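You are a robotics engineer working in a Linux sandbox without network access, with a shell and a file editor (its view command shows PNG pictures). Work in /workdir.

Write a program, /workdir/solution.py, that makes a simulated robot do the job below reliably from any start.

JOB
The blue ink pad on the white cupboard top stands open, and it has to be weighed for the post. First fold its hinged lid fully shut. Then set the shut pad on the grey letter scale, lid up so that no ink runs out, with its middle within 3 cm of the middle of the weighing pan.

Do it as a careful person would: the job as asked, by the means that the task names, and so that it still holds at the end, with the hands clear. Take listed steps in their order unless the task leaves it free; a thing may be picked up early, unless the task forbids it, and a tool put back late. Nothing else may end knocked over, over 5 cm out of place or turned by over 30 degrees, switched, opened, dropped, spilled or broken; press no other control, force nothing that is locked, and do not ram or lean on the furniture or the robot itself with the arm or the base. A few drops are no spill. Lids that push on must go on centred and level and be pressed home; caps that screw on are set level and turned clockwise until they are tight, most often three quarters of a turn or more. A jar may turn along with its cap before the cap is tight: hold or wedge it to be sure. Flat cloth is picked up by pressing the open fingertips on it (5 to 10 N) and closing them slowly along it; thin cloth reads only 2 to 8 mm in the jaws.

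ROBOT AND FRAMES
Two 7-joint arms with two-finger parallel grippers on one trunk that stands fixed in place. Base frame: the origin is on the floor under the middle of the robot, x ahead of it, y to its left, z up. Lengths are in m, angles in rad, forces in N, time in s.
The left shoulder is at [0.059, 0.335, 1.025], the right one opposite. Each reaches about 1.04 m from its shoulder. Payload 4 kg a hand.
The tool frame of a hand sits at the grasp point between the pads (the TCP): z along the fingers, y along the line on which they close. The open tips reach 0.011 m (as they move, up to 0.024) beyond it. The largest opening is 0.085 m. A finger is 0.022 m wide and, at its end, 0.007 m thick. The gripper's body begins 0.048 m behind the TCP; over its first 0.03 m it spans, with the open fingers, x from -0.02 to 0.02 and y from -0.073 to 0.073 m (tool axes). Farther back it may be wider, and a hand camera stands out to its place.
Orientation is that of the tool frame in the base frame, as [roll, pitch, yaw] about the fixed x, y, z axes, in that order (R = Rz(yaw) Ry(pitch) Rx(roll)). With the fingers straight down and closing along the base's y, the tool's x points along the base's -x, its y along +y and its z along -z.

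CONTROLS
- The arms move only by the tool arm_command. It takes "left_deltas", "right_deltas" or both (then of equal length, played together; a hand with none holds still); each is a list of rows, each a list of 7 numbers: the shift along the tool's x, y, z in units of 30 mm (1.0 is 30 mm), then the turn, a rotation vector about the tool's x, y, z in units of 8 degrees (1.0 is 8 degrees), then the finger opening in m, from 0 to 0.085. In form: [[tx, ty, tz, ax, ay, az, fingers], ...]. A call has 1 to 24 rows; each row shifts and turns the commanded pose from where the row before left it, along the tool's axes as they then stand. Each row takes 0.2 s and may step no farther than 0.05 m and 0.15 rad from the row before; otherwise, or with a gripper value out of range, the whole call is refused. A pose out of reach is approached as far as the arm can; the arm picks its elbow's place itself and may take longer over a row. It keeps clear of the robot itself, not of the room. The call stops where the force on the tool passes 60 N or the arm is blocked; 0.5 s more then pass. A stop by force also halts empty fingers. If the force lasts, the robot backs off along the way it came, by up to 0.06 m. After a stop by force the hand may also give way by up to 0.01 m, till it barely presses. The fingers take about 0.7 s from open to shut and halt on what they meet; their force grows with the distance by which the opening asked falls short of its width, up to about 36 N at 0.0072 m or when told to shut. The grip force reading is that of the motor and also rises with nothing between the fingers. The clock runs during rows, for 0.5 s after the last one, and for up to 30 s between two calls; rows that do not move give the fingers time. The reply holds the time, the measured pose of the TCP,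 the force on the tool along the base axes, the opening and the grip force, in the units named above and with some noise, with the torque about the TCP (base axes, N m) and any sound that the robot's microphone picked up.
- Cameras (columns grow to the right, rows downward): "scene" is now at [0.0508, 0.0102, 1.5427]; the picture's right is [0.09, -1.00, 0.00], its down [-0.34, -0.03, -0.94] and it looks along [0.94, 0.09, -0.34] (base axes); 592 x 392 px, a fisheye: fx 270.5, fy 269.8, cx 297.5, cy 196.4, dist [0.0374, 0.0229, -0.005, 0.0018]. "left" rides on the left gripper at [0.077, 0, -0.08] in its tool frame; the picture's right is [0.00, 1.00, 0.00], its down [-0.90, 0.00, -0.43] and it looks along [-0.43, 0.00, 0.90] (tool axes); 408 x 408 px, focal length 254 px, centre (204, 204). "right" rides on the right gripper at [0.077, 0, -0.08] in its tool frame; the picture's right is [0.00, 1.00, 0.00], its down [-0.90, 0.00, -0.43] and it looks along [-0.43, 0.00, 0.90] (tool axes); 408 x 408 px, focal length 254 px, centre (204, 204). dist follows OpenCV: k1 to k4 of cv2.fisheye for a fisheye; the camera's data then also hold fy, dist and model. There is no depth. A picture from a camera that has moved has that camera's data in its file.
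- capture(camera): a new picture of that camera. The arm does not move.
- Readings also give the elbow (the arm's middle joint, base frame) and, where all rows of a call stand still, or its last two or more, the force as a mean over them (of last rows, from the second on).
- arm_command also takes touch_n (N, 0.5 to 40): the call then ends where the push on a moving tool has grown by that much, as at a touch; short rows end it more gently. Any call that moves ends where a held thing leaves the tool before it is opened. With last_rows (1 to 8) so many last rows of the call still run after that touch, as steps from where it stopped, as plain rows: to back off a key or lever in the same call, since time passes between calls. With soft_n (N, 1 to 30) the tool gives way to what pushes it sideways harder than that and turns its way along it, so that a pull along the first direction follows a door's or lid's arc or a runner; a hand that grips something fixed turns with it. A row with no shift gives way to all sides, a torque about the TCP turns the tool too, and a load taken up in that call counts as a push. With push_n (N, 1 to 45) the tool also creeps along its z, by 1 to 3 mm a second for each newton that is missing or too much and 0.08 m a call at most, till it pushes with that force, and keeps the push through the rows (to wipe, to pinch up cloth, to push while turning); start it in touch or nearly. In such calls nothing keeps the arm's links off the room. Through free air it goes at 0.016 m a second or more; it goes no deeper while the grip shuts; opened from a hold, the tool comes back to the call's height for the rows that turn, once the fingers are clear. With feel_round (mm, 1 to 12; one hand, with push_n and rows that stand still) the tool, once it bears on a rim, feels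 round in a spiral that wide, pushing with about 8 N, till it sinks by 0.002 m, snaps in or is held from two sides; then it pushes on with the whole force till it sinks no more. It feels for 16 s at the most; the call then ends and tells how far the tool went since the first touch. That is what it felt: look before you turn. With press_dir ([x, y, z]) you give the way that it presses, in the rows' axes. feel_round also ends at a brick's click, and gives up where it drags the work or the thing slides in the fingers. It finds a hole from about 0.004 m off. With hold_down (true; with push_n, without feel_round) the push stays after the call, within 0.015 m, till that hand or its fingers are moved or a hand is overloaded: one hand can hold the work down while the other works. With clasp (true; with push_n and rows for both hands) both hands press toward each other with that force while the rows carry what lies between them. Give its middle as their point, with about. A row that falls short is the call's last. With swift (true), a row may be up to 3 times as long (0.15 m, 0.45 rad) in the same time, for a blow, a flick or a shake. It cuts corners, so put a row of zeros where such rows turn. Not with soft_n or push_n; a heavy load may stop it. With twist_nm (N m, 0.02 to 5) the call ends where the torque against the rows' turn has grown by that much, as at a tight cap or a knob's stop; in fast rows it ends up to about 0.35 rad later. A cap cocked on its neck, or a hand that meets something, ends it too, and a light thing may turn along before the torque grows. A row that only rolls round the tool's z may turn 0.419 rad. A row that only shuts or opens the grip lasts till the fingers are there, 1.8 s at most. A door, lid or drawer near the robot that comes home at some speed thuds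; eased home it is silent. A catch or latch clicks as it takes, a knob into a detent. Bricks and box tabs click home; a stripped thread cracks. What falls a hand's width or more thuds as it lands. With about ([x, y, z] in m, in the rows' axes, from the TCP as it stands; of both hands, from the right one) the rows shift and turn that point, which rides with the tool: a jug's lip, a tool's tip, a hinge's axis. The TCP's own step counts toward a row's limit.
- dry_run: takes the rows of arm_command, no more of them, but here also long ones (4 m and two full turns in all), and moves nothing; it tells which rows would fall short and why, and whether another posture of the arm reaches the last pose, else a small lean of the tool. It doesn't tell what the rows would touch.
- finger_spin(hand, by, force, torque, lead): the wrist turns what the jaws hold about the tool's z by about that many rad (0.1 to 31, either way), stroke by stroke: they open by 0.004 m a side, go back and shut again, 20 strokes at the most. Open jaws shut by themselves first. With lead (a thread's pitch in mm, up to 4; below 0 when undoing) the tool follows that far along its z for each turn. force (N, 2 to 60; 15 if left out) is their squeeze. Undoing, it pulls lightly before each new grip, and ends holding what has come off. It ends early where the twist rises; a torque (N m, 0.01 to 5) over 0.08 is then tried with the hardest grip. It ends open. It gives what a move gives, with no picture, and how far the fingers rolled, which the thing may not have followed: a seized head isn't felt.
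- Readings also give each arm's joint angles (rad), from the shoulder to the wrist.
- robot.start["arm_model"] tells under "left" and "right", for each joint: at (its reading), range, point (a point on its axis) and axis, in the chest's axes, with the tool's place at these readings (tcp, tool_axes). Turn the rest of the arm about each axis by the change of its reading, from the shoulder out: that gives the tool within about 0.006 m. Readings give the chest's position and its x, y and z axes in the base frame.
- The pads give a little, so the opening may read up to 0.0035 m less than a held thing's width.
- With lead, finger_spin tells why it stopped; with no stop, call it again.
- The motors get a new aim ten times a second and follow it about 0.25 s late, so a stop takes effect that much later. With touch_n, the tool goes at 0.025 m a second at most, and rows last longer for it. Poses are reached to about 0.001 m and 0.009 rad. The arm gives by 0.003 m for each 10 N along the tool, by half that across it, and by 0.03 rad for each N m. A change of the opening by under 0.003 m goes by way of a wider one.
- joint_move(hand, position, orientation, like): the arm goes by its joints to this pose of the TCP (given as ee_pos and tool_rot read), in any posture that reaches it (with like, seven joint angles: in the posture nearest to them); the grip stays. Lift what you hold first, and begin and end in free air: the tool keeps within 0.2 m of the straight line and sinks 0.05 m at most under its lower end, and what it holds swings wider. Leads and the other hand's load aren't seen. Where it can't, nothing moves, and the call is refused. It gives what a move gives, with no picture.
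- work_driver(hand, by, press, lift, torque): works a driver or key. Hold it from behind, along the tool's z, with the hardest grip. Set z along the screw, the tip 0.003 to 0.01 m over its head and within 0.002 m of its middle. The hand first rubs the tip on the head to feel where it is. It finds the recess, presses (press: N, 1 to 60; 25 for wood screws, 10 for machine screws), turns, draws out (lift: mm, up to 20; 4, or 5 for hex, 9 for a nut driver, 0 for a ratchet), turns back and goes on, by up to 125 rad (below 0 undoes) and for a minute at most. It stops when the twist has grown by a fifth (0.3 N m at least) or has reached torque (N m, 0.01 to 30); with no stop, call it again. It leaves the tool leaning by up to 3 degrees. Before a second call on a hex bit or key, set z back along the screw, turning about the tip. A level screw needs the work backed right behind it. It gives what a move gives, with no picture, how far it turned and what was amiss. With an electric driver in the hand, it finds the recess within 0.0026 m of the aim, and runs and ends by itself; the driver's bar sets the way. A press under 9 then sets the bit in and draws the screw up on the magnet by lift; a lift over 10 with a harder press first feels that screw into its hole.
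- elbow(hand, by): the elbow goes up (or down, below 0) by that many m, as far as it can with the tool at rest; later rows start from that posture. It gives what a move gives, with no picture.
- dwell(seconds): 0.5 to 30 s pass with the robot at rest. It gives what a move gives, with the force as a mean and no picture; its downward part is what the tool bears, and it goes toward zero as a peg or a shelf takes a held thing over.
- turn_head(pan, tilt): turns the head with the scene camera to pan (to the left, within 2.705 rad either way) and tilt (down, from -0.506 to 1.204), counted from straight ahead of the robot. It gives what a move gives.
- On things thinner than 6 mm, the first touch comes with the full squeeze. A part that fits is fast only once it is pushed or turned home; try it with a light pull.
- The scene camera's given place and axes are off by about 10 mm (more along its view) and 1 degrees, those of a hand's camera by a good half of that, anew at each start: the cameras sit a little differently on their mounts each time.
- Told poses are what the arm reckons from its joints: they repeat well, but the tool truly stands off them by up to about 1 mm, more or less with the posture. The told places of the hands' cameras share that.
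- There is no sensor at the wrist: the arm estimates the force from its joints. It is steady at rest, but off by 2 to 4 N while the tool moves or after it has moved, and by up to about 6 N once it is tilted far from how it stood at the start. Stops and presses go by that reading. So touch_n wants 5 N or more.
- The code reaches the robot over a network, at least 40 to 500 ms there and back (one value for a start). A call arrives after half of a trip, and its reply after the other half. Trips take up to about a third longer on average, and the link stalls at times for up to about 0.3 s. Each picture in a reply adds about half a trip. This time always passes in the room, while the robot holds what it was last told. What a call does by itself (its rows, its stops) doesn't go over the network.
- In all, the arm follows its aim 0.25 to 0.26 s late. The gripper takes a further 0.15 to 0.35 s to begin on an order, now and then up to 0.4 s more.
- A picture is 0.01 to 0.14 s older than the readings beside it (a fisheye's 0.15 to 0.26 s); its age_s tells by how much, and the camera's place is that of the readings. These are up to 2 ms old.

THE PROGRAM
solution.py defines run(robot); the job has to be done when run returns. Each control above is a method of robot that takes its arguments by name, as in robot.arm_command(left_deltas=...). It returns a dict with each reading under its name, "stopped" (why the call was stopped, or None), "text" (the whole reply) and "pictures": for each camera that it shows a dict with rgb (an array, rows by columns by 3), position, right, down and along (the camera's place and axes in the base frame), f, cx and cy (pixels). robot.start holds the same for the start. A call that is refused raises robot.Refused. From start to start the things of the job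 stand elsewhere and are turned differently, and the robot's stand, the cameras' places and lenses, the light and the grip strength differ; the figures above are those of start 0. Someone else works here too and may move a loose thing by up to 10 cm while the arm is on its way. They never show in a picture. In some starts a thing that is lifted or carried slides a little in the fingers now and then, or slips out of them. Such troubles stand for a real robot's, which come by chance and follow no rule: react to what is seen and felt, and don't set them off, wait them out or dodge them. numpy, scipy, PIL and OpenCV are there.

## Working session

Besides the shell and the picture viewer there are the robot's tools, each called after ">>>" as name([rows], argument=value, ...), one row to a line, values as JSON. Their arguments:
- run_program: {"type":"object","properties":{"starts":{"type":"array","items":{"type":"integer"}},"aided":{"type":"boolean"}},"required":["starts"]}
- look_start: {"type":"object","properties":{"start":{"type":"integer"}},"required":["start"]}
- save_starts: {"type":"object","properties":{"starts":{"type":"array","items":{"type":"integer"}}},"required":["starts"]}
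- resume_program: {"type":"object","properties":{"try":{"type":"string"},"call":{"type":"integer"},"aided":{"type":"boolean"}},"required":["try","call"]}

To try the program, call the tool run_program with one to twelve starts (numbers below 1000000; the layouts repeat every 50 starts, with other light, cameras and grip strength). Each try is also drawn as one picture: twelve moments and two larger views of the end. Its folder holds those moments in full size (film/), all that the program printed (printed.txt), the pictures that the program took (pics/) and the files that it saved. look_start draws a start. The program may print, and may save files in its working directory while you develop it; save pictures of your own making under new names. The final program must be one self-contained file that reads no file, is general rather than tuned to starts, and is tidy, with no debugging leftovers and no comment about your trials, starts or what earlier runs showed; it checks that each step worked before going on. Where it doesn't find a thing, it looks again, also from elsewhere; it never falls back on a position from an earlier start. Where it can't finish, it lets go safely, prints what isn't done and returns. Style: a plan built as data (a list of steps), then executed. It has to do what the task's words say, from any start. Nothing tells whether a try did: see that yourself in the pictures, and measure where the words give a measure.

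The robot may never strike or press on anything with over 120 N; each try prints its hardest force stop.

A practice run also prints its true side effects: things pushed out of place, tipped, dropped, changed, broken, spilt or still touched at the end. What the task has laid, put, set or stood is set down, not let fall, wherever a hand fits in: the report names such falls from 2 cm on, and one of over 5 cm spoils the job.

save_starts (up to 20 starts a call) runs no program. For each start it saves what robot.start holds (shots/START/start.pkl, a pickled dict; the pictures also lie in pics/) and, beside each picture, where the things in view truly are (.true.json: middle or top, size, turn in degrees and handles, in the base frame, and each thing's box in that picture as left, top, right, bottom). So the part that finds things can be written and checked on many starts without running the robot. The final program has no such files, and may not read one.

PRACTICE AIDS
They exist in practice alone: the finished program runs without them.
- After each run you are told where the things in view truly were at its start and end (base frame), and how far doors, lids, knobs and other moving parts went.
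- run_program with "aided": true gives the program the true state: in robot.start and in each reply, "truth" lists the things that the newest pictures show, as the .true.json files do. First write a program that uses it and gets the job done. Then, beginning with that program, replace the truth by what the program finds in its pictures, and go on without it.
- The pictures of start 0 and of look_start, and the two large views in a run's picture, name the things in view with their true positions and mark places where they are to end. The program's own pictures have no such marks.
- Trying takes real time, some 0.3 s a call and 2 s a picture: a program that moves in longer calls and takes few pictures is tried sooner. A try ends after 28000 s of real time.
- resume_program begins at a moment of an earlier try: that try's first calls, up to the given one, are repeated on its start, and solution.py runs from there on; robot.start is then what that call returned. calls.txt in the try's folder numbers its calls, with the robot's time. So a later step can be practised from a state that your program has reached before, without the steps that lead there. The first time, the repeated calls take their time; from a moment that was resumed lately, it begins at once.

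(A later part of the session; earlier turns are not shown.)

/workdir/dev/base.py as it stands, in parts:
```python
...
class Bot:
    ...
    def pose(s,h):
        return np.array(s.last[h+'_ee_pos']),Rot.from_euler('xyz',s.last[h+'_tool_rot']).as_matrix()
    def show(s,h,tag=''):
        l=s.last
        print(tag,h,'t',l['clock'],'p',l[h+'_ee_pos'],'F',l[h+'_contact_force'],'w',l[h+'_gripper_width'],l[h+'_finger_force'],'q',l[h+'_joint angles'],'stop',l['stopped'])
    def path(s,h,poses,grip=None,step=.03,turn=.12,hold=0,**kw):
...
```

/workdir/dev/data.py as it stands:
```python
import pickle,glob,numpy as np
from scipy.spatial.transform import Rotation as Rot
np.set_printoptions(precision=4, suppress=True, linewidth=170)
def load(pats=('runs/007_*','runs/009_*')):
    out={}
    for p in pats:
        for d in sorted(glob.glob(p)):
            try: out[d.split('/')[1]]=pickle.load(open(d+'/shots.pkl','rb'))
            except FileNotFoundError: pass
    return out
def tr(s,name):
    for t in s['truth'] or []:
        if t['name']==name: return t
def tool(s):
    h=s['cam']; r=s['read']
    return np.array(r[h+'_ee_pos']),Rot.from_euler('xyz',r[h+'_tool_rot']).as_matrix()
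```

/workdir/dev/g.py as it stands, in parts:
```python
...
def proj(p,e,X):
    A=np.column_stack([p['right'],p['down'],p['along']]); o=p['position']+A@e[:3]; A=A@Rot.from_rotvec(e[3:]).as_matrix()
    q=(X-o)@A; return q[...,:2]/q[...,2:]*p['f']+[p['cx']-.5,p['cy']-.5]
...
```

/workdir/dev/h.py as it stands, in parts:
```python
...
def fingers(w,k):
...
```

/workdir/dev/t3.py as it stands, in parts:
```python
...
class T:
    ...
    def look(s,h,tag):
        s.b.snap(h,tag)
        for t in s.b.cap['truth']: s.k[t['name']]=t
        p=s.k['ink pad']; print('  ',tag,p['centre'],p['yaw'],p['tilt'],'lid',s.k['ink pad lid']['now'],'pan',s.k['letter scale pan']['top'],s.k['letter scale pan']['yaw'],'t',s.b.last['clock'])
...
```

```bash
cd /workdir && cat > dev/p1.py <<'E'
"""Shut the ink pad's lid and set the shut pad on the letter scale.

The jaws span the pad only across its short side, and they have to be level to do so.  So one
hand folds the lid shut and, where need be, slides and turns the pad under its fingertips until
the left hand can take it by one end and carry it to the pan.  Everything is measured with the
hand cameras, which are first calibrated on their own fingers.  PLAN, at the end, lists the steps.

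Lengths are in m, angles in rad, forces in N; poses are in the robot's base frame.
"""
from itertools import product
from typing import Callable, NamedTuple

import cv2
import numpy as np
from scipy import ndimage
from scipy.optimize import least_squares, minimize
from scipy.spatial.transform import Rotation


class Setback(Exception):
    """A step did not work out; the plan starts over with a fresh look."""


# ---------------------------------------------------------------- geometry

def turn_by(vector):
    return Rotation.from_rotvec(vector).as_matrix()


class Pose(NamedTuple):
    at: np.ndarray
    axes: np.ndarray

    @classmethod
    def level(cls, at, heading):
        return cls(np.array(at, float), turn_by([0, 0, heading]))

    @property
    def heading(self):
        return np.arctan2(self.axes[1, 0], self.axes[0, 0])

    @property
    def slant(self):
        return np.arccos(min(1.0, self.axes[2, 2]))

    def place(self, points):
        return np.asarray(points) @ self.axes.T + self.at

    def local(self, points):
        return (np.asarray(points) - self.at) @ self.axes

    def __matmul__(self, other):
        return Pose(self.place(other.at), self.axes @ other.axes)

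    def inverse(self):
        return Pose(self.local(np.zeros(3)), self.axes.T)

    def raised(self, by):
        return Pose(self.at + [0, 0, by], self.axes)

    def turn_to(self, other):
        return Rotation.from_matrix(self.axes.T @ other.axes).as_rotvec()

    def gap_to(self, other):
        """The distance and the angle between two poses."""
        return np.linalg.norm(other.at - self.at), np.linalg.norm(self.turn_to(other))

    def way_to(self, other, count):
        """Evenly spaced poses on the straight way, the goal included."""
        turn = self.turn_to(other)
        return [Pose(self.at + t * (other.at - self.at), self.axes @ turn_by(t * turn))
                for t in np.arange(1, count + 1) / count]


def lattice(xs, ys, zs):
    return np.array(list(product(xs, ys, zs)), float)


def rim(centre, half_x, half_y, radius, spacing):
    """Points on a level rectangle with round corners, and the outward normals there."""
    angles = np.linspace(0, 2 * np.pi, 256, endpoint=False) + np.pi / 256
    ring = np.column_stack([np.cos(angles), np.sin(angles)])
    line = np.sign(ring) * [half_x - radius, half_y - radius] + radius * ring
    line, ring = np.vstack([line, line[:1]]), np.vstack([ring, ring[:1]])
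    run = np.r_[0, np.cumsum(np.linalg.norm(np.diff(line, axis=0), axis=1))]
    marks = np.linspace(0, run[-1], int(run[-1] / spacing), endpoint=False)
    points, normals = (np.column_stack([np.interp(marks, run, column) for column in table.T]
                                       + [0 * marks]) for table in (line, ring))
    return points + [*centre, 0], normals


# ---------------------------------------------------------------- the things and the hand

# The pad's frame: origin in the middle of its underside, x from the lid's tab to the hinge.
PAD_HALF_X, PAD_HALF_Y, PAD_TOP = 0.036, 0.055, 0.017
PAD_TRAY = lattice((-0.0355, 0.036), (-0.055, 0.055), (0, 0.011))
PAD_LID = lattice((-0.0355, 0.037), (-0.055, 0.055), (0.011, PAD_TOP))
PAD_TAB = lattice((-0.0415, -0.03), (-0.014, 0.014), (0.015, PAD_TOP))
PAD_HINGE = np.array([0.037, 0, 0.011])
PAD_RIM = np.vstack([rim((0, 0), PAD_HALF_X, PAD_HALF_Y, 0.001, 0.012)[0],
                     lattice((-0.036, 0.036), (-0.055, 0.055), (0,)), PAD_TAB[:4:2] * [1, 1, 0]])

# The scale's frame: origin in the middle of its top, x from the display to the back.
SCALE_HALF, SCALE_HEIGHT = np.array([0.11, 0.085]), 0.018
PAN_MIDDLE, TARE_BUTTON = np.array([0.018, 0, 0]), np.array([-0.086, -0.055, 0])
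# Its edges: the body and the button are darker than what is round them, the display is brighter.
SCALE_EDGES = [(rim((0, 0), *SCALE_HALF, 0.02, 0.006), 1),
               (rim((-0.086, 0), 0.0125, 0.031, 0.001, 0.004), -1),
               (rim(TARE_BUTTON[:2], 0.009, 0.009, 0.009, 0.004), 1)]
SCALE_POINTS = np.vstack([points for (points, _), _ in SCALE_EDGES])
SCALE_NORMALS = np.vstack([sign * normals for (_, normals), sign in SCALE_EDGES])

OPEN, FINGER_HALF_WIDTH = 0.085, 0.011


def tip_reach(opening):
    """How far the fingertips stand beyond the TCP; the fingers swing on links of 57 mm."""
    return np.sqrt(0.057 ** 2 - (opening / 2 - 0.005) ** 2) - 0.032


def finger_edges(opening):
    """Points on edges of the wide open fingers, and directions with the brighter side to the right."""
    y = opening / 2
    edges = [((-0.011, y, 0.005), (-0.011, y, -0.024), 16),
             ((0.006, y, 0.011), (-0.006, y, 0.011), 8),
             ((0.011, y + 0.0017, -0.024), (0.011, y + 0.0017, 0.004), 16),
             ((0.011, y + 0.0065, -0.0265), (0.011, y + 0.003, -0.0265), 4),
             ((0.0095, y + 0.006, 0.0098), (0.0095, y + 0.0015, 0.0098), 4)]
    points = np.vstack([np.linspace(a, b, count) for a, b, count in edges])
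    ways = np.vstack([np.tile(np.subtract(b, a), (count, 1)) for a, b, count in edges])
    return np.vstack([points, points * [1, -1, 1]]), np.vstack([ways, ways * [-1, 1, -1]])


def hand_blocks(opening):
    """Convex blocks, in the tool frame, that cover what a hand camera sees of its own hand."""
    y, z = opening / 2, tip_reach(opening)
    finger = np.vstack([lattice((-0.011, 0.011), (y, y + 0.012), (z, z - 0.038)),
                        lattice((-0.02, 0.02), (0.03, 0.08), (-0.05,)),
                        lattice((0.018,), (y + 0.03,), (z - 0.035,))])
    return [finger, finger * [1, -1, 1], lattice((-0.02, 0.022), (-0.08, 0.08), (-0.048, -0.07))]


# ---------------------------------------------------------------- pictures

def sample(image, points):
    return ndimage.map_coordinates(image, [points[..., 1], points[..., 0]], order=1, mode="nearest")


def edge_field(grey, blur, faint):
    """Directions of rising brightness, near unit length wherever an edge is more than faint."""
    log = np.log(grey + 0.08)
    field = np.stack([ndimage.gaussian_filter(log, blur, order=order) for order in ((0, 1), (1, 0))])
    return field / (np.hypot(*field) + faint)


def snap_to_edges(image, points, normals, reach):
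    """The steepest rise near each point along its normal, and the values before and after it."""
    steps = np.arange(-reach, reach + 0.01, 0.25)
    profile = sample(image, points[:, None] + steps[:, None] * normals[:, None])
    slope = np.gradient(profile, axis=1)
    weight = np.maximum(slope - 0.5 * slope.max(1, keepdims=True), 0) + 1e-9
    return points + normals * (weight @ steps / weight.sum(1))[:, None], profile[:, 0], profile[:, -1]


def right_of(ways):
    return np.column_stack([-ways[:, 1], ways[:, 0]]) / (np.linalg.norm(ways, axis=1)[:, None] + 1e-9)


def hull(points):
    return points[cv2.convexHull(points.astype(np.float32), returnPoints=False)[:, 0]]


def grown(mask, by):
    return cv2.dilate(mask.astype(np.uint8), np.ones((2 * by + 1,) * 2, np.uint8)) > 0


class View:
    """A hand camera's picture, with colours relative to the white cupboard top."""

    MOUNT_SPREAD = np.array([0.004, 0.004, 0.009, 0.007, 0.007, 0.007])

    def __init__(self, picture, tool, opening, mount_error=None):
        rgb = np.asarray(picture["rgb"], np.float32)
        grey = rgb.mean(2)
        pale = (grey >= np.percentile(grey, 60)) & (np.ptp(rgb, axis=2) < 0.3 * grey)
        white = np.median(rgb[pale], axis=0) if pale.any() else np.full(3, grey.mean() + 1)
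        self.rgb = cv2.GaussianBlur(rgb / white, (0, 0), 0.8)
        self.focal, self.centre = picture["f"], np.array([picture["cx"], picture["cy"]]) - 0.5
        self.told = Pose(np.array(picture["position"]),
                         np.column_stack([picture[axis] for axis in ("right", "down", "along")]))
        self.mount_error = self.calibrate(tool, opening) if mount_error is None else mount_error
        self.camera = self.corrected(self.mount_error)
        self.hand = grown(self.cover([tool.place(block) for block in hand_blocks(opening)]), 2)
        blue = self.rgb[..., 2] > 1.45 * self.rgb[..., :2].max(2) + 0.03
        self.blue = ~grown(~grown(blue, 2), 2) & ~self.hand

    def corrected(self, mount_error):
        return self.told @ Pose(mount_error[:3], turn_by(mount_error[3:]))

    def project(self, points, camera=None):
        local = (camera or self.camera).local(points)
        return self.centre + self.focal * local[..., :2] / np.maximum(local[..., 2:], 0.01)

    def inside(self, pixels, margin=4):
        return ((pixels > margin) & (pixels < np.array(self.rgb.shape[1::-1]) - 1 - margin)).all(-1)

    def point_at_height(self, pixel, height):
        ray = self.camera.axes @ [*(pixel - self.centre), self.focal]
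        return self.camera.at + ray * (height - self.camera.at[2]) / ray[2]

    def cover(self, blocks):
        """The pixels that convex blocks cover."""
        mask = np.zeros(self.rgb.shape[:2], np.uint8)
        for block in blocks:
            cv2.fillConvexPoly(mask, np.round(hull(self.project(block))).astype(np.int32), 1)
        return mask > 0

    def calibrate(self, tool, opening):
        """How the camera sits off its told place, from where the open fingers show."""
        points, ways = finger_edges(opening)
        points, ahead = tool.place(points), tool.place(points + 0.01 * ways)
        normals = right_of(self.project(ahead, self.told) - self.project(points, self.told))
        bright = self.rgb.max(2)
        field = edge_field(bright, 2, 0.03)
        across, along = np.arange(-0.015, 0.0151, 0.001), np.arange(-0.03, 0.031, 0.002)
        shifts = lattice(across, across, along)
        pixels = self.project(points - (shifts @ self.told.axes.T)[:, None], self.told)
        score = sum(sample(field[i], pixels) @ normals[:, i] for i in (0, 1))
        error = np.r_[shifts[score.argmax()], 0, 0, 0]
        for reach in (4, 2.5):
            pixels = self.project(points, self.corrected(error))
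            found, dark, light = snap_to_edges(bright, pixels, normals, reach)
            good = (light > 1.25 * dark) & self.inside(pixels)

            def misfit(trial):
                offsets = ((self.project(points, self.corrected(trial)) - found) * normals).sum(1)
                return np.r_[offsets[good], 0.7 * trial / self.MOUNT_SPREAD]

            error = least_squares(misfit, error, loss="soft_l1", f_scale=0.7, x_scale=self.MOUNT_SPREAD).x
        if np.sum(np.abs(misfit(error)[:-6]) < 1.5) < 0.6 * len(points):
            raise Setback("a hand camera does not show its fingers clearly")
        return error

    def blue_outlines(self):
        """For each blue patch, largest first: its middle and the points where it borders on paler things."""
        contours = cv2.findContours(self.blue.astype(np.uint8), cv2.RETR_EXTERNAL, cv2.CHAIN_APPROX_NONE)[0]
        near_hand = grown(self.hand, 3)
        for contour in sorted(contours, key=cv2.contourArea, reverse=True):
            if cv2.contourArea(contour) < 300:
                break
            line = contour[:, 0]
            normals = right_of(np.roll(line, -3, 0) - np.roll(line, 3, 0))
            found, dark, light = snap_to_edges(self.rgb[..., 0], line, normals, 3)
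            good = (light - dark > 0.15) & self.inside(line) & ~near_hand[line[:, 1], line[:, 0]]
            if good.sum() > 50:
                yield line.mean(0), found[good][::2]


# ---------------------------------------------------------------- finding the pad

class Pad(NamedTuple):
    pose: Pose
    lid: float

    def blocks(self):
        lid = self.pose @ Pose(PAD_HINGE, turn_by([0, self.lid, 0]))
        return [self.pose.place(PAD_TRAY), lid.place(PAD_LID - PAD_HINGE), lid.place(PAD_TAB - PAD_HINGE)]


def outline_misfit(view, outline, pad):
    """The signed distance, in pixels, of each outline point from the pad's silhouette."""
    distances = []
    for block in pad.blocks():
        corners = hull(view.project(block))
        normals = -right_of(np.roll(corners, -1, 0) - corners)
        distances.append((outline @ normals.T - (corners * normals).sum(1)).max(1))
    return np.min(distances, 0)


def fit_pad(view, outline, guess, slanted):
    """Fit the pad to an outline, either level with its lid at any angle, or shut and at any slant.

    Returns the misfit in pixels and the pad.
    """
    def build(v):
        if slanted:
            return Pad(Pose(guess.pose.at + v[:3], guess.pose.axes @ turn_by(v[3:])), 0.0)
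        return Pad(Pose.level(guess.pose.at + v[:3], guess.pose.heading + v[3]), guess.lid + v[4])

    spread = np.array([0.03] * 3 + [0.3] * (3 if slanted else 2))
    fit = least_squares(lambda v: np.r_[outline_misfit(view, outline, build(v)), v / spread],
                        0 * spread, loss="soft_l1", x_scale=spread, max_nfev=40, ftol=1e-4)
    pad = build(fit.x)
    covered = view.cover(pad.blocks()) & ~view.hand
    if pad.lid < -0.1 or pad.pose.slant > 1 or np.sum(view.blue & covered) <= 0.85 * covered.sum():
        return np.inf, pad
    return np.sqrt(np.mean(np.minimum(fit.fun[:len(outline)] ** 2, 9))), pad


CLOSE_FIT, FAIR_FIT = 0.6, 1.2


def find_pad(view, height, last=None, held=False):
    """The pad as a view shows it, or None.  `height` is roughly that of the surface under it."""
    for middle, outline in view.blue_outlines():
        guesses = [Pad(last.pose, lid) for lid in {last.lid, 0.0}] if last else []
        if not held:
            spot = view.point_at_height(middle, height)
            guesses += [Pad(Pose.level(spot, heading), lid)
                        for heading in np.radians([0, 45, -45, 90, -90, 135, -135, 180]) for lid in (1.6, 0.0)]
        best = (np.inf, None)
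        for guess in guesses:
            if not held:
                best = min(best, fit_pad(view, outline, guess, False), key=lambda fit: fit[0])
            if best[0] > CLOSE_FIT and guess.lid < 0.1:
                misfit, pad = fit_pad(view, outline, guess, True)
                best = min(best, (misfit + (0 if held else 0.2), pad), key=lambda fit: fit[0])
            if best[0] <= CLOSE_FIT:
                break
        if best[0] < FAIR_FIT:
            find_pad.misfit = best[0]
            return best[1]
    return None
E
cat > dev/e1.py <<'E'
import sys,time; sys.path.insert(0,'dev')
from data import *
from p1 import *
D=load(); import collections; st=collections.defaultdict(list)
for k,sh in D.items():
    M={}; last=None
    for i,s in enumerate(sh):
        h=s['cam']; T=Pose(*tool(s)); w=s['read'][h+'_gripper_width']; t0=time.time()
        v=View(s['pic'],T,w,M.get(h)); M[h]=v.mount_error
        t=tr(s,'ink pad'); l=tr(s,'ink pad lid')
        held=s['tag'] in('lifted','carried','set') and w>.05
        if held and last is not None: last=Pad(T@hold,0.)
        p=find_pad(v,.75 if s['tag']=='survey' else .8,None if s['tag']=='survey' else last,held)
        if p is None: print(k,s['tag'],h,'NONE',t and t['centre'],'%.1fs'%(time.time()-t0)); continue
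        last=p; hold=T.inverse()@p.pose
        if not t: print(k,s['tag'],'no truth'); continue
        e=(p.pose.place([0,0,.007])-t['centre'])*1000; dh=(np.degrees(p.pose.heading)-t['yaw']-90+180)%360-180; dl=np.degrees(p.lid)-(l['now'] if l else 0); ds=np.degrees(p.pose.slant)-t['tilt']
        ep=e@p.pose.axes
        st[s['tag']].append([*ep,dh,dl,ds,find_pad.misfit,time.time()-t0])
        if np.abs(e).max()>(8 if s['tag']=='survey' else 3) or abs(dh)>2 or abs(dl)>3 or abs(ds)>3: print(k,s['tag'],h,ep.round(1),round(dh,1),round(dl,1),round(ds,1),round(find_pad.misfit,2))
np.set_printoptions(precision=2)
for k,v in st.items(): print(k,len(v),'mean',np.mean(v,0),'sd',np.std(v,0),'maxfit',np.max(v,0)[6:])
E
python3 dev/e1.py
```

```text
007_start0 survey right [  4.9   3.8 -12.8] -0.0 0.6 0.0 0.26
007_start0 shut right [ 0.2  0.2 -3.1] 0.3 1.4 0.0 0.82
007_start0 dragged right NONE [0.943, 0.019, 0.807] 0.6s
007_start0 over left [ 2.8 -1.1 -3.2] 0.0 0.0 0.0 0.24
007_start0 hover left [ 2.9 -1.4 -3.6] 0.1 0.0 0.0 0.22
007_start0 gripped left [ 2.7 -1.4 -3.5] -0.1 -0.0 0.0 0.3
007_start0 lifted left [ 3.  -1.7 -3.6] 0.1 -0.1 0.0 0.28
007_start0 carried left [  7.9  -9.7 -13.1] 2.5 0.0 5.0 0.85
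007_start0 set left [  7.8  -8.9 -13.2] 4.8 0.0 8.8 0.94
007_start0 end left [ 3.1 -2.1 -4.3] -0.0 -0.3 0.0 0.34
007_start4 survey right [ -3.4   1.5 -19. ] -0.1 3.4 0.0 0.97
007_start4 survey left NONE [0.626, -0.162, 0.807] 0.8s
007_start4 open right [ 3.2  1.1 -1. ] -0.0 -0.9 0.0 0.33
007_start8 survey left [  7.5 -14.9 -20.3] 0.4 3.0 0.0 0.19
007_start8 carried left [-2.6 -3.2 -3.5] -0.0 -0.5 0.0 0.6
007_start8 set left NONE [0.855, -0.079, 0.807] 0.0s
007_start8 end left [-2.1 -4.3 -4.8] -0.0 -0.1 0.0 0.17
009_start10 survey right [ 3.9  2.3 -9.3] 0.2 0.3 0.0 0.3
009_start10 survey left [  4.   -4.6 -11.3] 0.1 0.3 0.0 0.46
009_start10 shut right [ 1.1  0.1 -3.1] 0.0 1.2 0.0 0.88
009_start10 dragged right [-0.1  0.3 -0.5] 0.3 -3.0 0.0 0.23
009_start10 carried left [-36.  -18.9  25.1] -89.1 8.7 0.0 0.36
009_start10 set left [-30.4 -19.   23.4] -89.4 3.3 0.0 0.33
009_start16 survey left NONE [0.878, -0.205, 0.807] 1.2s
009_start20 survey left [  2.1  -4.3 -14.3] 0.2 0.6 0.0 0.25
009_start20 open right [ 3.7 -1.2  0.1] 0.3 -1.1 0.0 0.55
009_start20 end left [ 0.7 -1.8 -3.4] 0.1 -0.3 0.0 0.38
009_start26 survey left [  0.6  -3.6 -12.1] 0.1 0.7 0.0 0.18
009_start32 survey right NONE [0.624, 0.035, 0.807] 0.4s
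009_start32 survey left [-15.5  -9.5 -59.4] -0.0 5.1 0.0 0.44
009_start32 open left [ 2.4 -0.  -3.1] 0.1 -0.3 0.0 0.29
009_start32 shut left [ 1.5 -0.3 -3.6] 0.2 1.3 0.0 0.83
009_start36 survey left [  6.3  -5.9 -10.8] 0.3 0.7 0.0 0.36
009_start36 dragged right [-1.1  1.  -3.5] 0.0 -0.3 0.0 0.28
009_start9 survey right [-15.1  -6.7 -55.2] -0.7 4.5 0.0 0.3
009_start9 survey left [ 683.  -129.6  233.9] 90.1 -95.1 0.0 0.33
009_start9 shut right [ 0.3  0.8 -3.5] 0.1 1.2 0.0 0.9
survey 19 mean [36.85 -9.25 -1.74  4.74 -4.06  0.    0.28  0.37] sd [152.42  28.71  57.61  20.12  21.52   0.     0.19   0.12] maxfit [0.97 0.84]
open 11 mean [ 2.36  0.1  -1.6   0.1  -0.8   0.    0.47  0.21] sd [0.75 0.98 1.06 0.18 0.58 0.   0.15 0.2 ] maxfit [0.7  0.58]
shut 11 mean [ 0.7   0.09 -2.32  0.14  1.17  0.    0.78  0.41] sd [0.6  0.98 1.   0.2  0.15 0.   0.14 0.18] maxfit [1.   0.54]
over 11 mean [ 0.43 -0.76 -0.66  0.07 -0.36  0.    0.34  0.08] sd [0.96 0.67 1.4  0.19 0.63 0.   0.1  0.14] maxfit [0.6  0.53]
hover 11 mean [-0.05 -0.41 -1.33  0.07 -0.11  0.    0.34  0.03] sd [1.16 0.71 0.92 0.18 0.08 0.   0.07 0.  ] maxfit [0.49 0.04]
gripped 11 mean [-0.11 -0.46 -1.18 -0.01 -0.17  0.    0.35  0.03] sd [1.07 0.69 0.92 0.32 0.22 0.   0.06 0.  ] maxfit [0.47 0.04]
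lifted 11 mean [-0.38 -0.57 -1.57 -0.01  0.02  0.32  0.28  0.04] sd [1.16 0.69 0.89 0.28 0.1  0.28 0.03 0.  ] maxfit [0.33 0.04]
carried 11 mean [-3.39 -3.4  -0.08 -7.82  0.68  0.23  0.37  0.11] sd [10.67  5.57  8.67 25.73  2.54  1.57  0.18  0.15] maxfit [0.85 0.52]
set 10 mean [-2.67 -3.33  0.32 -8.41  0.29  1.14  0.42  0.08] sd [ 9.61  5.79  8.54 27.04  0.99  2.55  0.19  0.13] maxfit [0.94 0.48]
end 11 mean [-0.07 -2.04 -2.35  0.11 -0.44  0.    0.39  0.05] sd [1.36 0.77 1.4  0.25 0.46 0.   0.1  0.04] maxfit [0.55 0.16]
dragged 10 mean [-0.12  0.31 -1.66  0.02 -0.75  0.    0.29  0.06] sd [0.93 0.72 0.89 0.22 1.14 0.   0.07 0.05] maxfit [0.41 0.19]
```

```bash
cd /workdir && ls . dev runs && cat dev/p1.py
```

```text
.:
__pycache__
dev
mont.py
pics
runs
shots
solution.py
start0
tab.py

dev:
aided_v1.py
base.py
c.py
data.py
e1.py
f.py
g.py
global.pkl
h.py
p1.py
t1.py
t2.py
t3.py
t4.py
t5.py
view.py
z.py

runs:
002_start1
004_start0
005_start0
006_start0
007_start0
007_start4
007_start8
008_start0
009_start10
009_start16
009_start2
009_start20
009_start26
009_start32
009_start36
009_start9
010_start2
"""Shut the ink pad's lid and set the shut pad on the letter scale.

The jaws span the pad only across its short side, and they have to be level to do so.  So one
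hand folds the lid shut and, where need be, slides and turns the pad under its fingertips until
the left hand can take it by one end and carry it to the pan.  Everything is measured with the
hand cameras, which are first calibrated on their own fingers.  PLAN, at the end, lists the steps.

Lengths are in m, angles in rad, forces in N; poses are in the robot's base frame.
"""
from itertools import product
from typing import Callable, NamedTuple

import cv2
import numpy as np
from scipy import ndimage
from scipy.optimize import least_squares, minimize
from scipy.spatial.transform import Rotation


class Setback(Exception):
    """A step did not work out; the plan starts over with a fresh look."""


# ---------------------------------------------------------------- geometry

def turn_by(vector):
    return Rotation.from_rotvec(vector).as_matrix()


class Pose(NamedTuple):
    at: np.ndarray
    axes: np.ndarray

    @classmethod
    def level(cls, at, heading):
        return cls(np.array(at, float), turn_by([0, 0, heading]))

    @property
    def heading(self):
        return np.arctan2(self.axes[1, 0], self.axes[0, 0])

    @property
    def slant(self):
        return np.arccos(min(1.0, self.axes[2, 2]))

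    def place(self, points):
        return np.asarray(points) @ self.axes.T + self.at

    def local(self, points):
        return (np.asarray(points) - self.at) @ self.axes

    def __matmul__(self, other):
        return Pose(self.place(other.at), self.axes @ other.axes)

    def inverse(self):
        return Pose(self.local(np.zeros(3)), self.axes.T)

    def raised(self, by):
        return Pose(self.at + [0, 0, by], self.axes)

    def turn_to(self, other):
        return Rotation.from_matrix(self.axes.T @ other.axes).as_rotvec()

    def gap_to(self, other):
        """The distance and the angle between two poses."""
        return np.linalg.norm(other.at - self.at), np.linalg.norm(self.turn_to(other))

    def way_to(self, other, count):
        """Evenly spaced poses on the straight way, the goal included."""
        turn = self.turn_to(other)
        return [Pose(self.at + t * (other.at - self.at), self.axes @ turn_by(t * turn))
                for t in np.arange(1, count + 1) / count]


def lattice(xs, ys, zs):
    return np.array(list(product(xs, ys, zs)), float)


def rim(centre, half_x, half_y, radius, spacing):
    """Points on a level rectangle with round corners, and the outward normals there."""
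    angles = np.linspace(0, 2 * np.pi, 256, endpoint=False) + np.pi / 256
    ring = np.column_stack([np.cos(angles), np.sin(angles)])
    line = np.sign(ring) * [half_x - radius, half_y - radius] + radius * ring
    line, ring = np.vstack([line, line[:1]]), np.vstack([ring, ring[:1]])
    run = np.r_[0, np.cumsum(np.linalg.norm(np.diff(line, axis=0), axis=1))]
    marks = np.linspace(0, run[-1], int(run[-1] / spacing), endpoint=False)
    points, normals = (np.column_stack([np.interp(marks, run, column) for column in table.T]
                                       + [0 * marks]) for table in (line, ring))
    return points + [*centre, 0], normals


# ---------------------------------------------------------------- the things and the hand

# The pad's frame: origin in the middle of its underside, x from the lid's tab to the hinge.
PAD_HALF_X, PAD_HALF_Y, PAD_TOP = 0.036, 0.055, 0.017
PAD_TRAY = lattice((-0.0355, 0.036), (-0.055, 0.055), (0, 0.011))
PAD_LID = lattice((-0.0355, 0.037), (-0.055, 0.055), (0.011, PAD_TOP))
PAD_TAB = lattice((-0.0415, -0.03), (-0.014, 0.014), (0.015, PAD_TOP))
PAD_HINGE = np.array([0.037, 0, 0.011])
PAD_RIM = np.vstack([rim((0, 0), PAD_HALF_X, PAD_HALF_Y, 0.001, 0.012)[0],
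                     lattice((-0.036, 0.036), (-0.055, 0.055), (0,)), PAD_TAB[:4:2] * [1, 1, 0]])

# The scale's frame: origin in the middle of its top, x from the display to the back.
SCALE_HALF, SCALE_HEIGHT = np.array([0.11, 0.085]), 0.018
PAN_MIDDLE, TARE_BUTTON = np.array([0.018, 0, 0]), np.array([-0.086, -0.055, 0])
# Its edges: the body and the button are darker than what is round them, the display is brighter.
SCALE_EDGES = [(rim((0, 0), *SCALE_HALF, 0.02, 0.006), 1),
               (rim((-0.086, 0), 0.0125, 0.031, 0.001, 0.004), -1),
               (rim(TARE_BUTTON[:2], 0.009, 0.009, 0.009, 0.004), 1)]
SCALE_POINTS = np.vstack([points for (points, _), _ in SCALE_EDGES])
SCALE_NORMALS = np.vstack([sign * normals for (_, normals), sign in SCALE_EDGES])

OPEN, FINGER_HALF_WIDTH = 0.085, 0.011


def tip_reach(opening):
    """How far the fingertips stand beyond the TCP; the fingers swing on links of 57 mm."""
    return np.sqrt(0.057 ** 2 - (opening / 2 - 0.005) ** 2) - 0.032


def finger_edges(opening):
    """Points on edges of the wide open fingers, and directions with the brighter side to the right."""
    y = opening / 2
    edges = [((-0.011, y, 0.005), (-0.011, y, -0.024), 16),
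             ((0.006, y, 0.011), (-0.006, y, 0.011), 8),
             ((0.011, y + 0.0017, -0.024), (0.011, y + 0.0017, 0.004), 16),
             ((0.011, y + 0.0065, -0.0265), (0.011, y + 0.003, -0.0265), 4),
             ((0.0095, y + 0.006, 0.0098), (0.0095, y + 0.0015, 0.0098), 4)]
    points = np.vstack([np.linspace(a, b, count) for a, b, count in edges])
    ways = np.vstack([np.tile(np.subtract(b, a), (count, 1)) for a, b, count in edges])
    return np.vstack([points, points * [1, -1, 1]]), np.vstack([ways, ways * [-1, 1, -1]])


def hand_blocks(opening):
    """Convex blocks, in the tool frame, that cover what a hand camera sees of its own hand."""
    y, z = opening / 2, tip_reach(opening)
    finger = np.vstack([lattice((-0.011, 0.011), (y, y + 0.012), (z, z - 0.038)),
                        lattice((-0.02, 0.02), (0.03, 0.08), (-0.05,)),
                        lattice((0.018,), (y + 0.03,), (z - 0.035,))])
    return [finger, finger * [1, -1, 1], lattice((-0.02, 0.022), (-0.08, 0.08), (-0.048, -0.07))]


# ---------------------------------------------------------------- pictures

def sample(image, points):
    return ndimage.map_coordinates(image, [points[..., 1], points[..., 0]], order=1, mode="nearest")


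def edge_field(grey, blur, faint):
    """Directions of rising brightness, near unit length wherever an edge is more than faint."""
    log = np.log(grey + 0.08)
    field = np.stack([ndimage.gaussian_filter(log, blur, order=order) for order in ((0, 1), (1, 0))])
    return field / (np.hypot(*field) + faint)


def snap_to_edges(image, points, normals, reach):
    """The steepest rise near each point along its normal, and the values before and after it."""
    steps = np.arange(-reach, reach + 0.01, 0.25)
    profile = sample(image, points[:, None] + steps[:, None] * normals[:, None])
    slope = np.gradient(profile, axis=1)
    weight = np.maximum(slope - 0.5 * slope.max(1, keepdims=True), 0) + 1e-9
    return points + normals * (weight @ steps / weight.sum(1))[:, None], profile[:, 0], profile[:, -1]


def right_of(ways):
    return np.column_stack([-ways[:, 1], ways[:, 0]]) / (np.linalg.norm(ways, axis=1)[:, None] + 1e-9)


def hull(points):
    return points[cv2.convexHull(points.astype(np.float32), returnPoints=False)[:, 0]]


def grown(mask, by):
    return cv2.dilate(mask.astype(np.uint8), np.ones((2 * by + 1,) * 2, np.uint8)) > 0


class View:
    """A hand camera's picture, with colours relative to the white cupboard top."""

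    MOUNT_SPREAD = np.array([0.004, 0.004, 0.009, 0.007, 0.007, 0.007])

    def __init__(self, picture, tool, opening, mount_error=None):
        rgb = np.asarray(picture["rgb"], np.float32)
        grey = rgb.mean(2)
        pale = (grey >= np.percentile(grey, 60)) & (np.ptp(rgb, axis=2) < 0.3 * grey)
        white = np.median(rgb[pale], axis=0) if pale.any() else np.full(3, grey.mean() + 1)
        self.rgb = cv2.GaussianBlur(rgb / white, (0, 0), 0.8)
        self.focal, self.centre = picture["f"], np.array([picture["cx"], picture["cy"]]) - 0.5
        self.told = Pose(np.array(picture["position"]),
                         np.column_stack([picture[axis] for axis in ("right", "down", "along")]))
        self.mount_error = self.calibrate(tool, opening) if mount_error is None else mount_error
        self.camera = self.corrected(self.mount_error)
        self.hand = grown(self.cover([tool.place(block) for block in hand_blocks(opening)]), 2)
        blue = self.rgb[..., 2] > 1.45 * self.rgb[..., :2].max(2) + 0.03
        self.blue = ~grown(~grown(blue, 2), 2) & ~self.hand

    def corrected(self, mount_error):
        return self.told @ Pose(mount_error[:3], turn_by(mount_error[3:]))

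    def project(self, points, camera=None):
        local = (camera or self.camera).local(points)
        return self.centre + self.focal * local[..., :2] / np.maximum(local[..., 2:], 0.01)

    def inside(self, pixels, margin=4):
        return ((pixels > margin) & (pixels < np.array(self.rgb.shape[1::-1]) - 1 - margin)).all(-1)

    def point_at_height(self, pixel, height):
        ray = self.camera.axes @ [*(pixel - self.centre), self.focal]
        return self.camera.at + ray * (height - self.camera.at[2]) / ray[2]

    def cover(self, blocks):
        """The pixels that convex blocks cover."""
        mask = np.zeros(self.rgb.shape[:2], np.uint8)
        for block in blocks:
            cv2.fillConvexPoly(mask, np.round(hull(self.project(block))).astype(np.int32), 1)
        return mask > 0

    def calibrate(self, tool, opening):
        """How the camera sits off its told place, from where the open fingers show."""
        points, ways = finger_edges(opening)
        points, ahead = tool.place(points), tool.place(points + 0.01 * ways)
        normals = right_of(self.project(ahead, self.told) - self.project(points, self.told))
        bright = self.rgb.max(2)
        field = edge_field(bright, 2, 0.03)
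        across, along = np.arange(-0.015, 0.0151, 0.001), np.arange(-0.03, 0.031, 0.002)
        shifts = lattice(across, across, along)
        pixels = self.project(points - (shifts @ self.told.axes.T)[:, None], self.told)
        score = sum(sample(field[i], pixels) @ normals[:, i] for i in (0, 1))
        error = np.r_[shifts[score.argmax()], 0, 0, 0]
        for reach in (4, 2.5):
            pixels = self.project(points, self.corrected(error))
            found, dark, light = snap_to_edges(bright, pixels, normals, reach)
            good = (light > 1.25 * dark) & self.inside(pixels)

            def misfit(trial):
                offsets = ((self.project(points, self.corrected(trial)) - found) * normals).sum(1)
                return np.r_[offsets[good], 0.7 * trial / self.MOUNT_SPREAD]

            error = least_squares(misfit, error, loss="soft_l1", f_scale=0.7, x_scale=self.MOUNT_SPREAD).x
        if np.sum(np.abs(misfit(error)[:-6]) < 1.5) < 0.6 * len(points):
            raise Setback("a hand camera does not show its fingers clearly")
        return error

    def blue_outlines(self):
        """For each blue patch, largest first: its middle and the points where it borders on paler things."""
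        contours = cv2.findContours(self.blue.astype(np.uint8), cv2.RETR_EXTERNAL, cv2.CHAIN_APPROX_NONE)[0]
        near_hand = grown(self.hand, 3)
        for contour in sorted(contours, key=cv2.contourArea, reverse=True):
            if cv2.contourArea(contour) < 300:
                break
            line = contour[:, 0]
            normals = right_of(np.roll(line, -3, 0) - np.roll(line, 3, 0))
            found, dark, light = snap_to_edges(self.rgb[..., 0], line, normals, 3)
            good = (light - dark > 0.15) & self.inside(line) & ~near_hand[line[:, 1], line[:, 0]]
            if good.sum() > 50:
                yield line.mean(0), found[good][::2]


# ---------------------------------------------------------------- finding the pad

class Pad(NamedTuple):
    pose: Pose
    lid: float

    def blocks(self):
        lid = self.pose @ Pose(PAD_HINGE, turn_by([0, self.lid, 0]))
        return [self.pose.place(PAD_TRAY), lid.place(PAD_LID - PAD_HINGE), lid.place(PAD_TAB - PAD_HINGE)]


def outline_misfit(view, outline, pad):
    """The signed distance, in pixels, of each outline point from the pad's silhouette."""
    distances = []
    for block in pad.blocks():
        corners = hull(view.project(block))
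        normals = -right_of(np.roll(corners, -1, 0) - corners)
        distances.append((outline @ normals.T - (corners * normals).sum(1)).max(1))
    return np.min(distances, 0)


def fit_pad(view, outline, guess, slanted):
    """Fit the pad to an outline, either level with its lid at any angle, or shut and at any slant.

    Returns the misfit in pixels and the pad.
    """
    def build(v):
        if slanted:
            return Pad(Pose(guess.pose.at + v[:3], guess.pose.axes @ turn_by(v[3:])), 0.0)
        return Pad(Pose.level(guess.pose.at + v[:3], guess.pose.heading + v[3]), guess.lid + v[4])

    spread = np.array([0.03] * 3 + [0.3] * (3 if slanted else 2))
    fit = least_squares(lambda v: np.r_[outline_misfit(view, outline, build(v)), v / spread],
                        0 * spread, loss="soft_l1", x_scale=spread, max_nfev=40, ftol=1e-4)
    pad = build(fit.x)
    covered = view.cover(pad.blocks()) & ~view.hand
    if pad.lid < -0.1 or pad.pose.slant > 1 or np.sum(view.blue & covered) <= 0.85 * covered.sum():
        return np.inf, pad
    return np.sqrt(np.mean(np.minimum(fit.fun[:len(outline)] ** 2, 9))), pad


CLOSE_FIT, FAIR_FIT = 0.6, 1.2


def find_pad(view, height, last=None, held=False):
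    """The pad as a view shows it, or None.  `height` is roughly that of the surface under it."""
    for middle, outline in view.blue_outlines():
        guesses = [Pad(last.pose, lid) for lid in {last.lid, 0.0}] if last else []
        if not held:
            spot = view.point_at_height(middle, height)
            guesses += [Pad(Pose.level(spot, heading), lid)
                        for heading in np.radians([0, 45, -45, 90, -90, 135, -135, 180]) for lid in (1.6, 0.0)]
        best = (np.inf, None)
        for guess in guesses:
            if not held:
                best = min(best, fit_pad(view, outline, guess, False), key=lambda fit: fit[0])
            if best[0] > CLOSE_FIT and guess.lid < 0.1:
                misfit, pad = fit_pad(view, outline, guess, True)
                best = min(best, (misfit + (0 if held else 0.2), pad), key=lambda fit: fit[0])
            if best[0] <= CLOSE_FIT:
                break
        if best[0] < FAIR_FIT:
            find_pad.misfit = best[0]
            return best[1]
    return None
```

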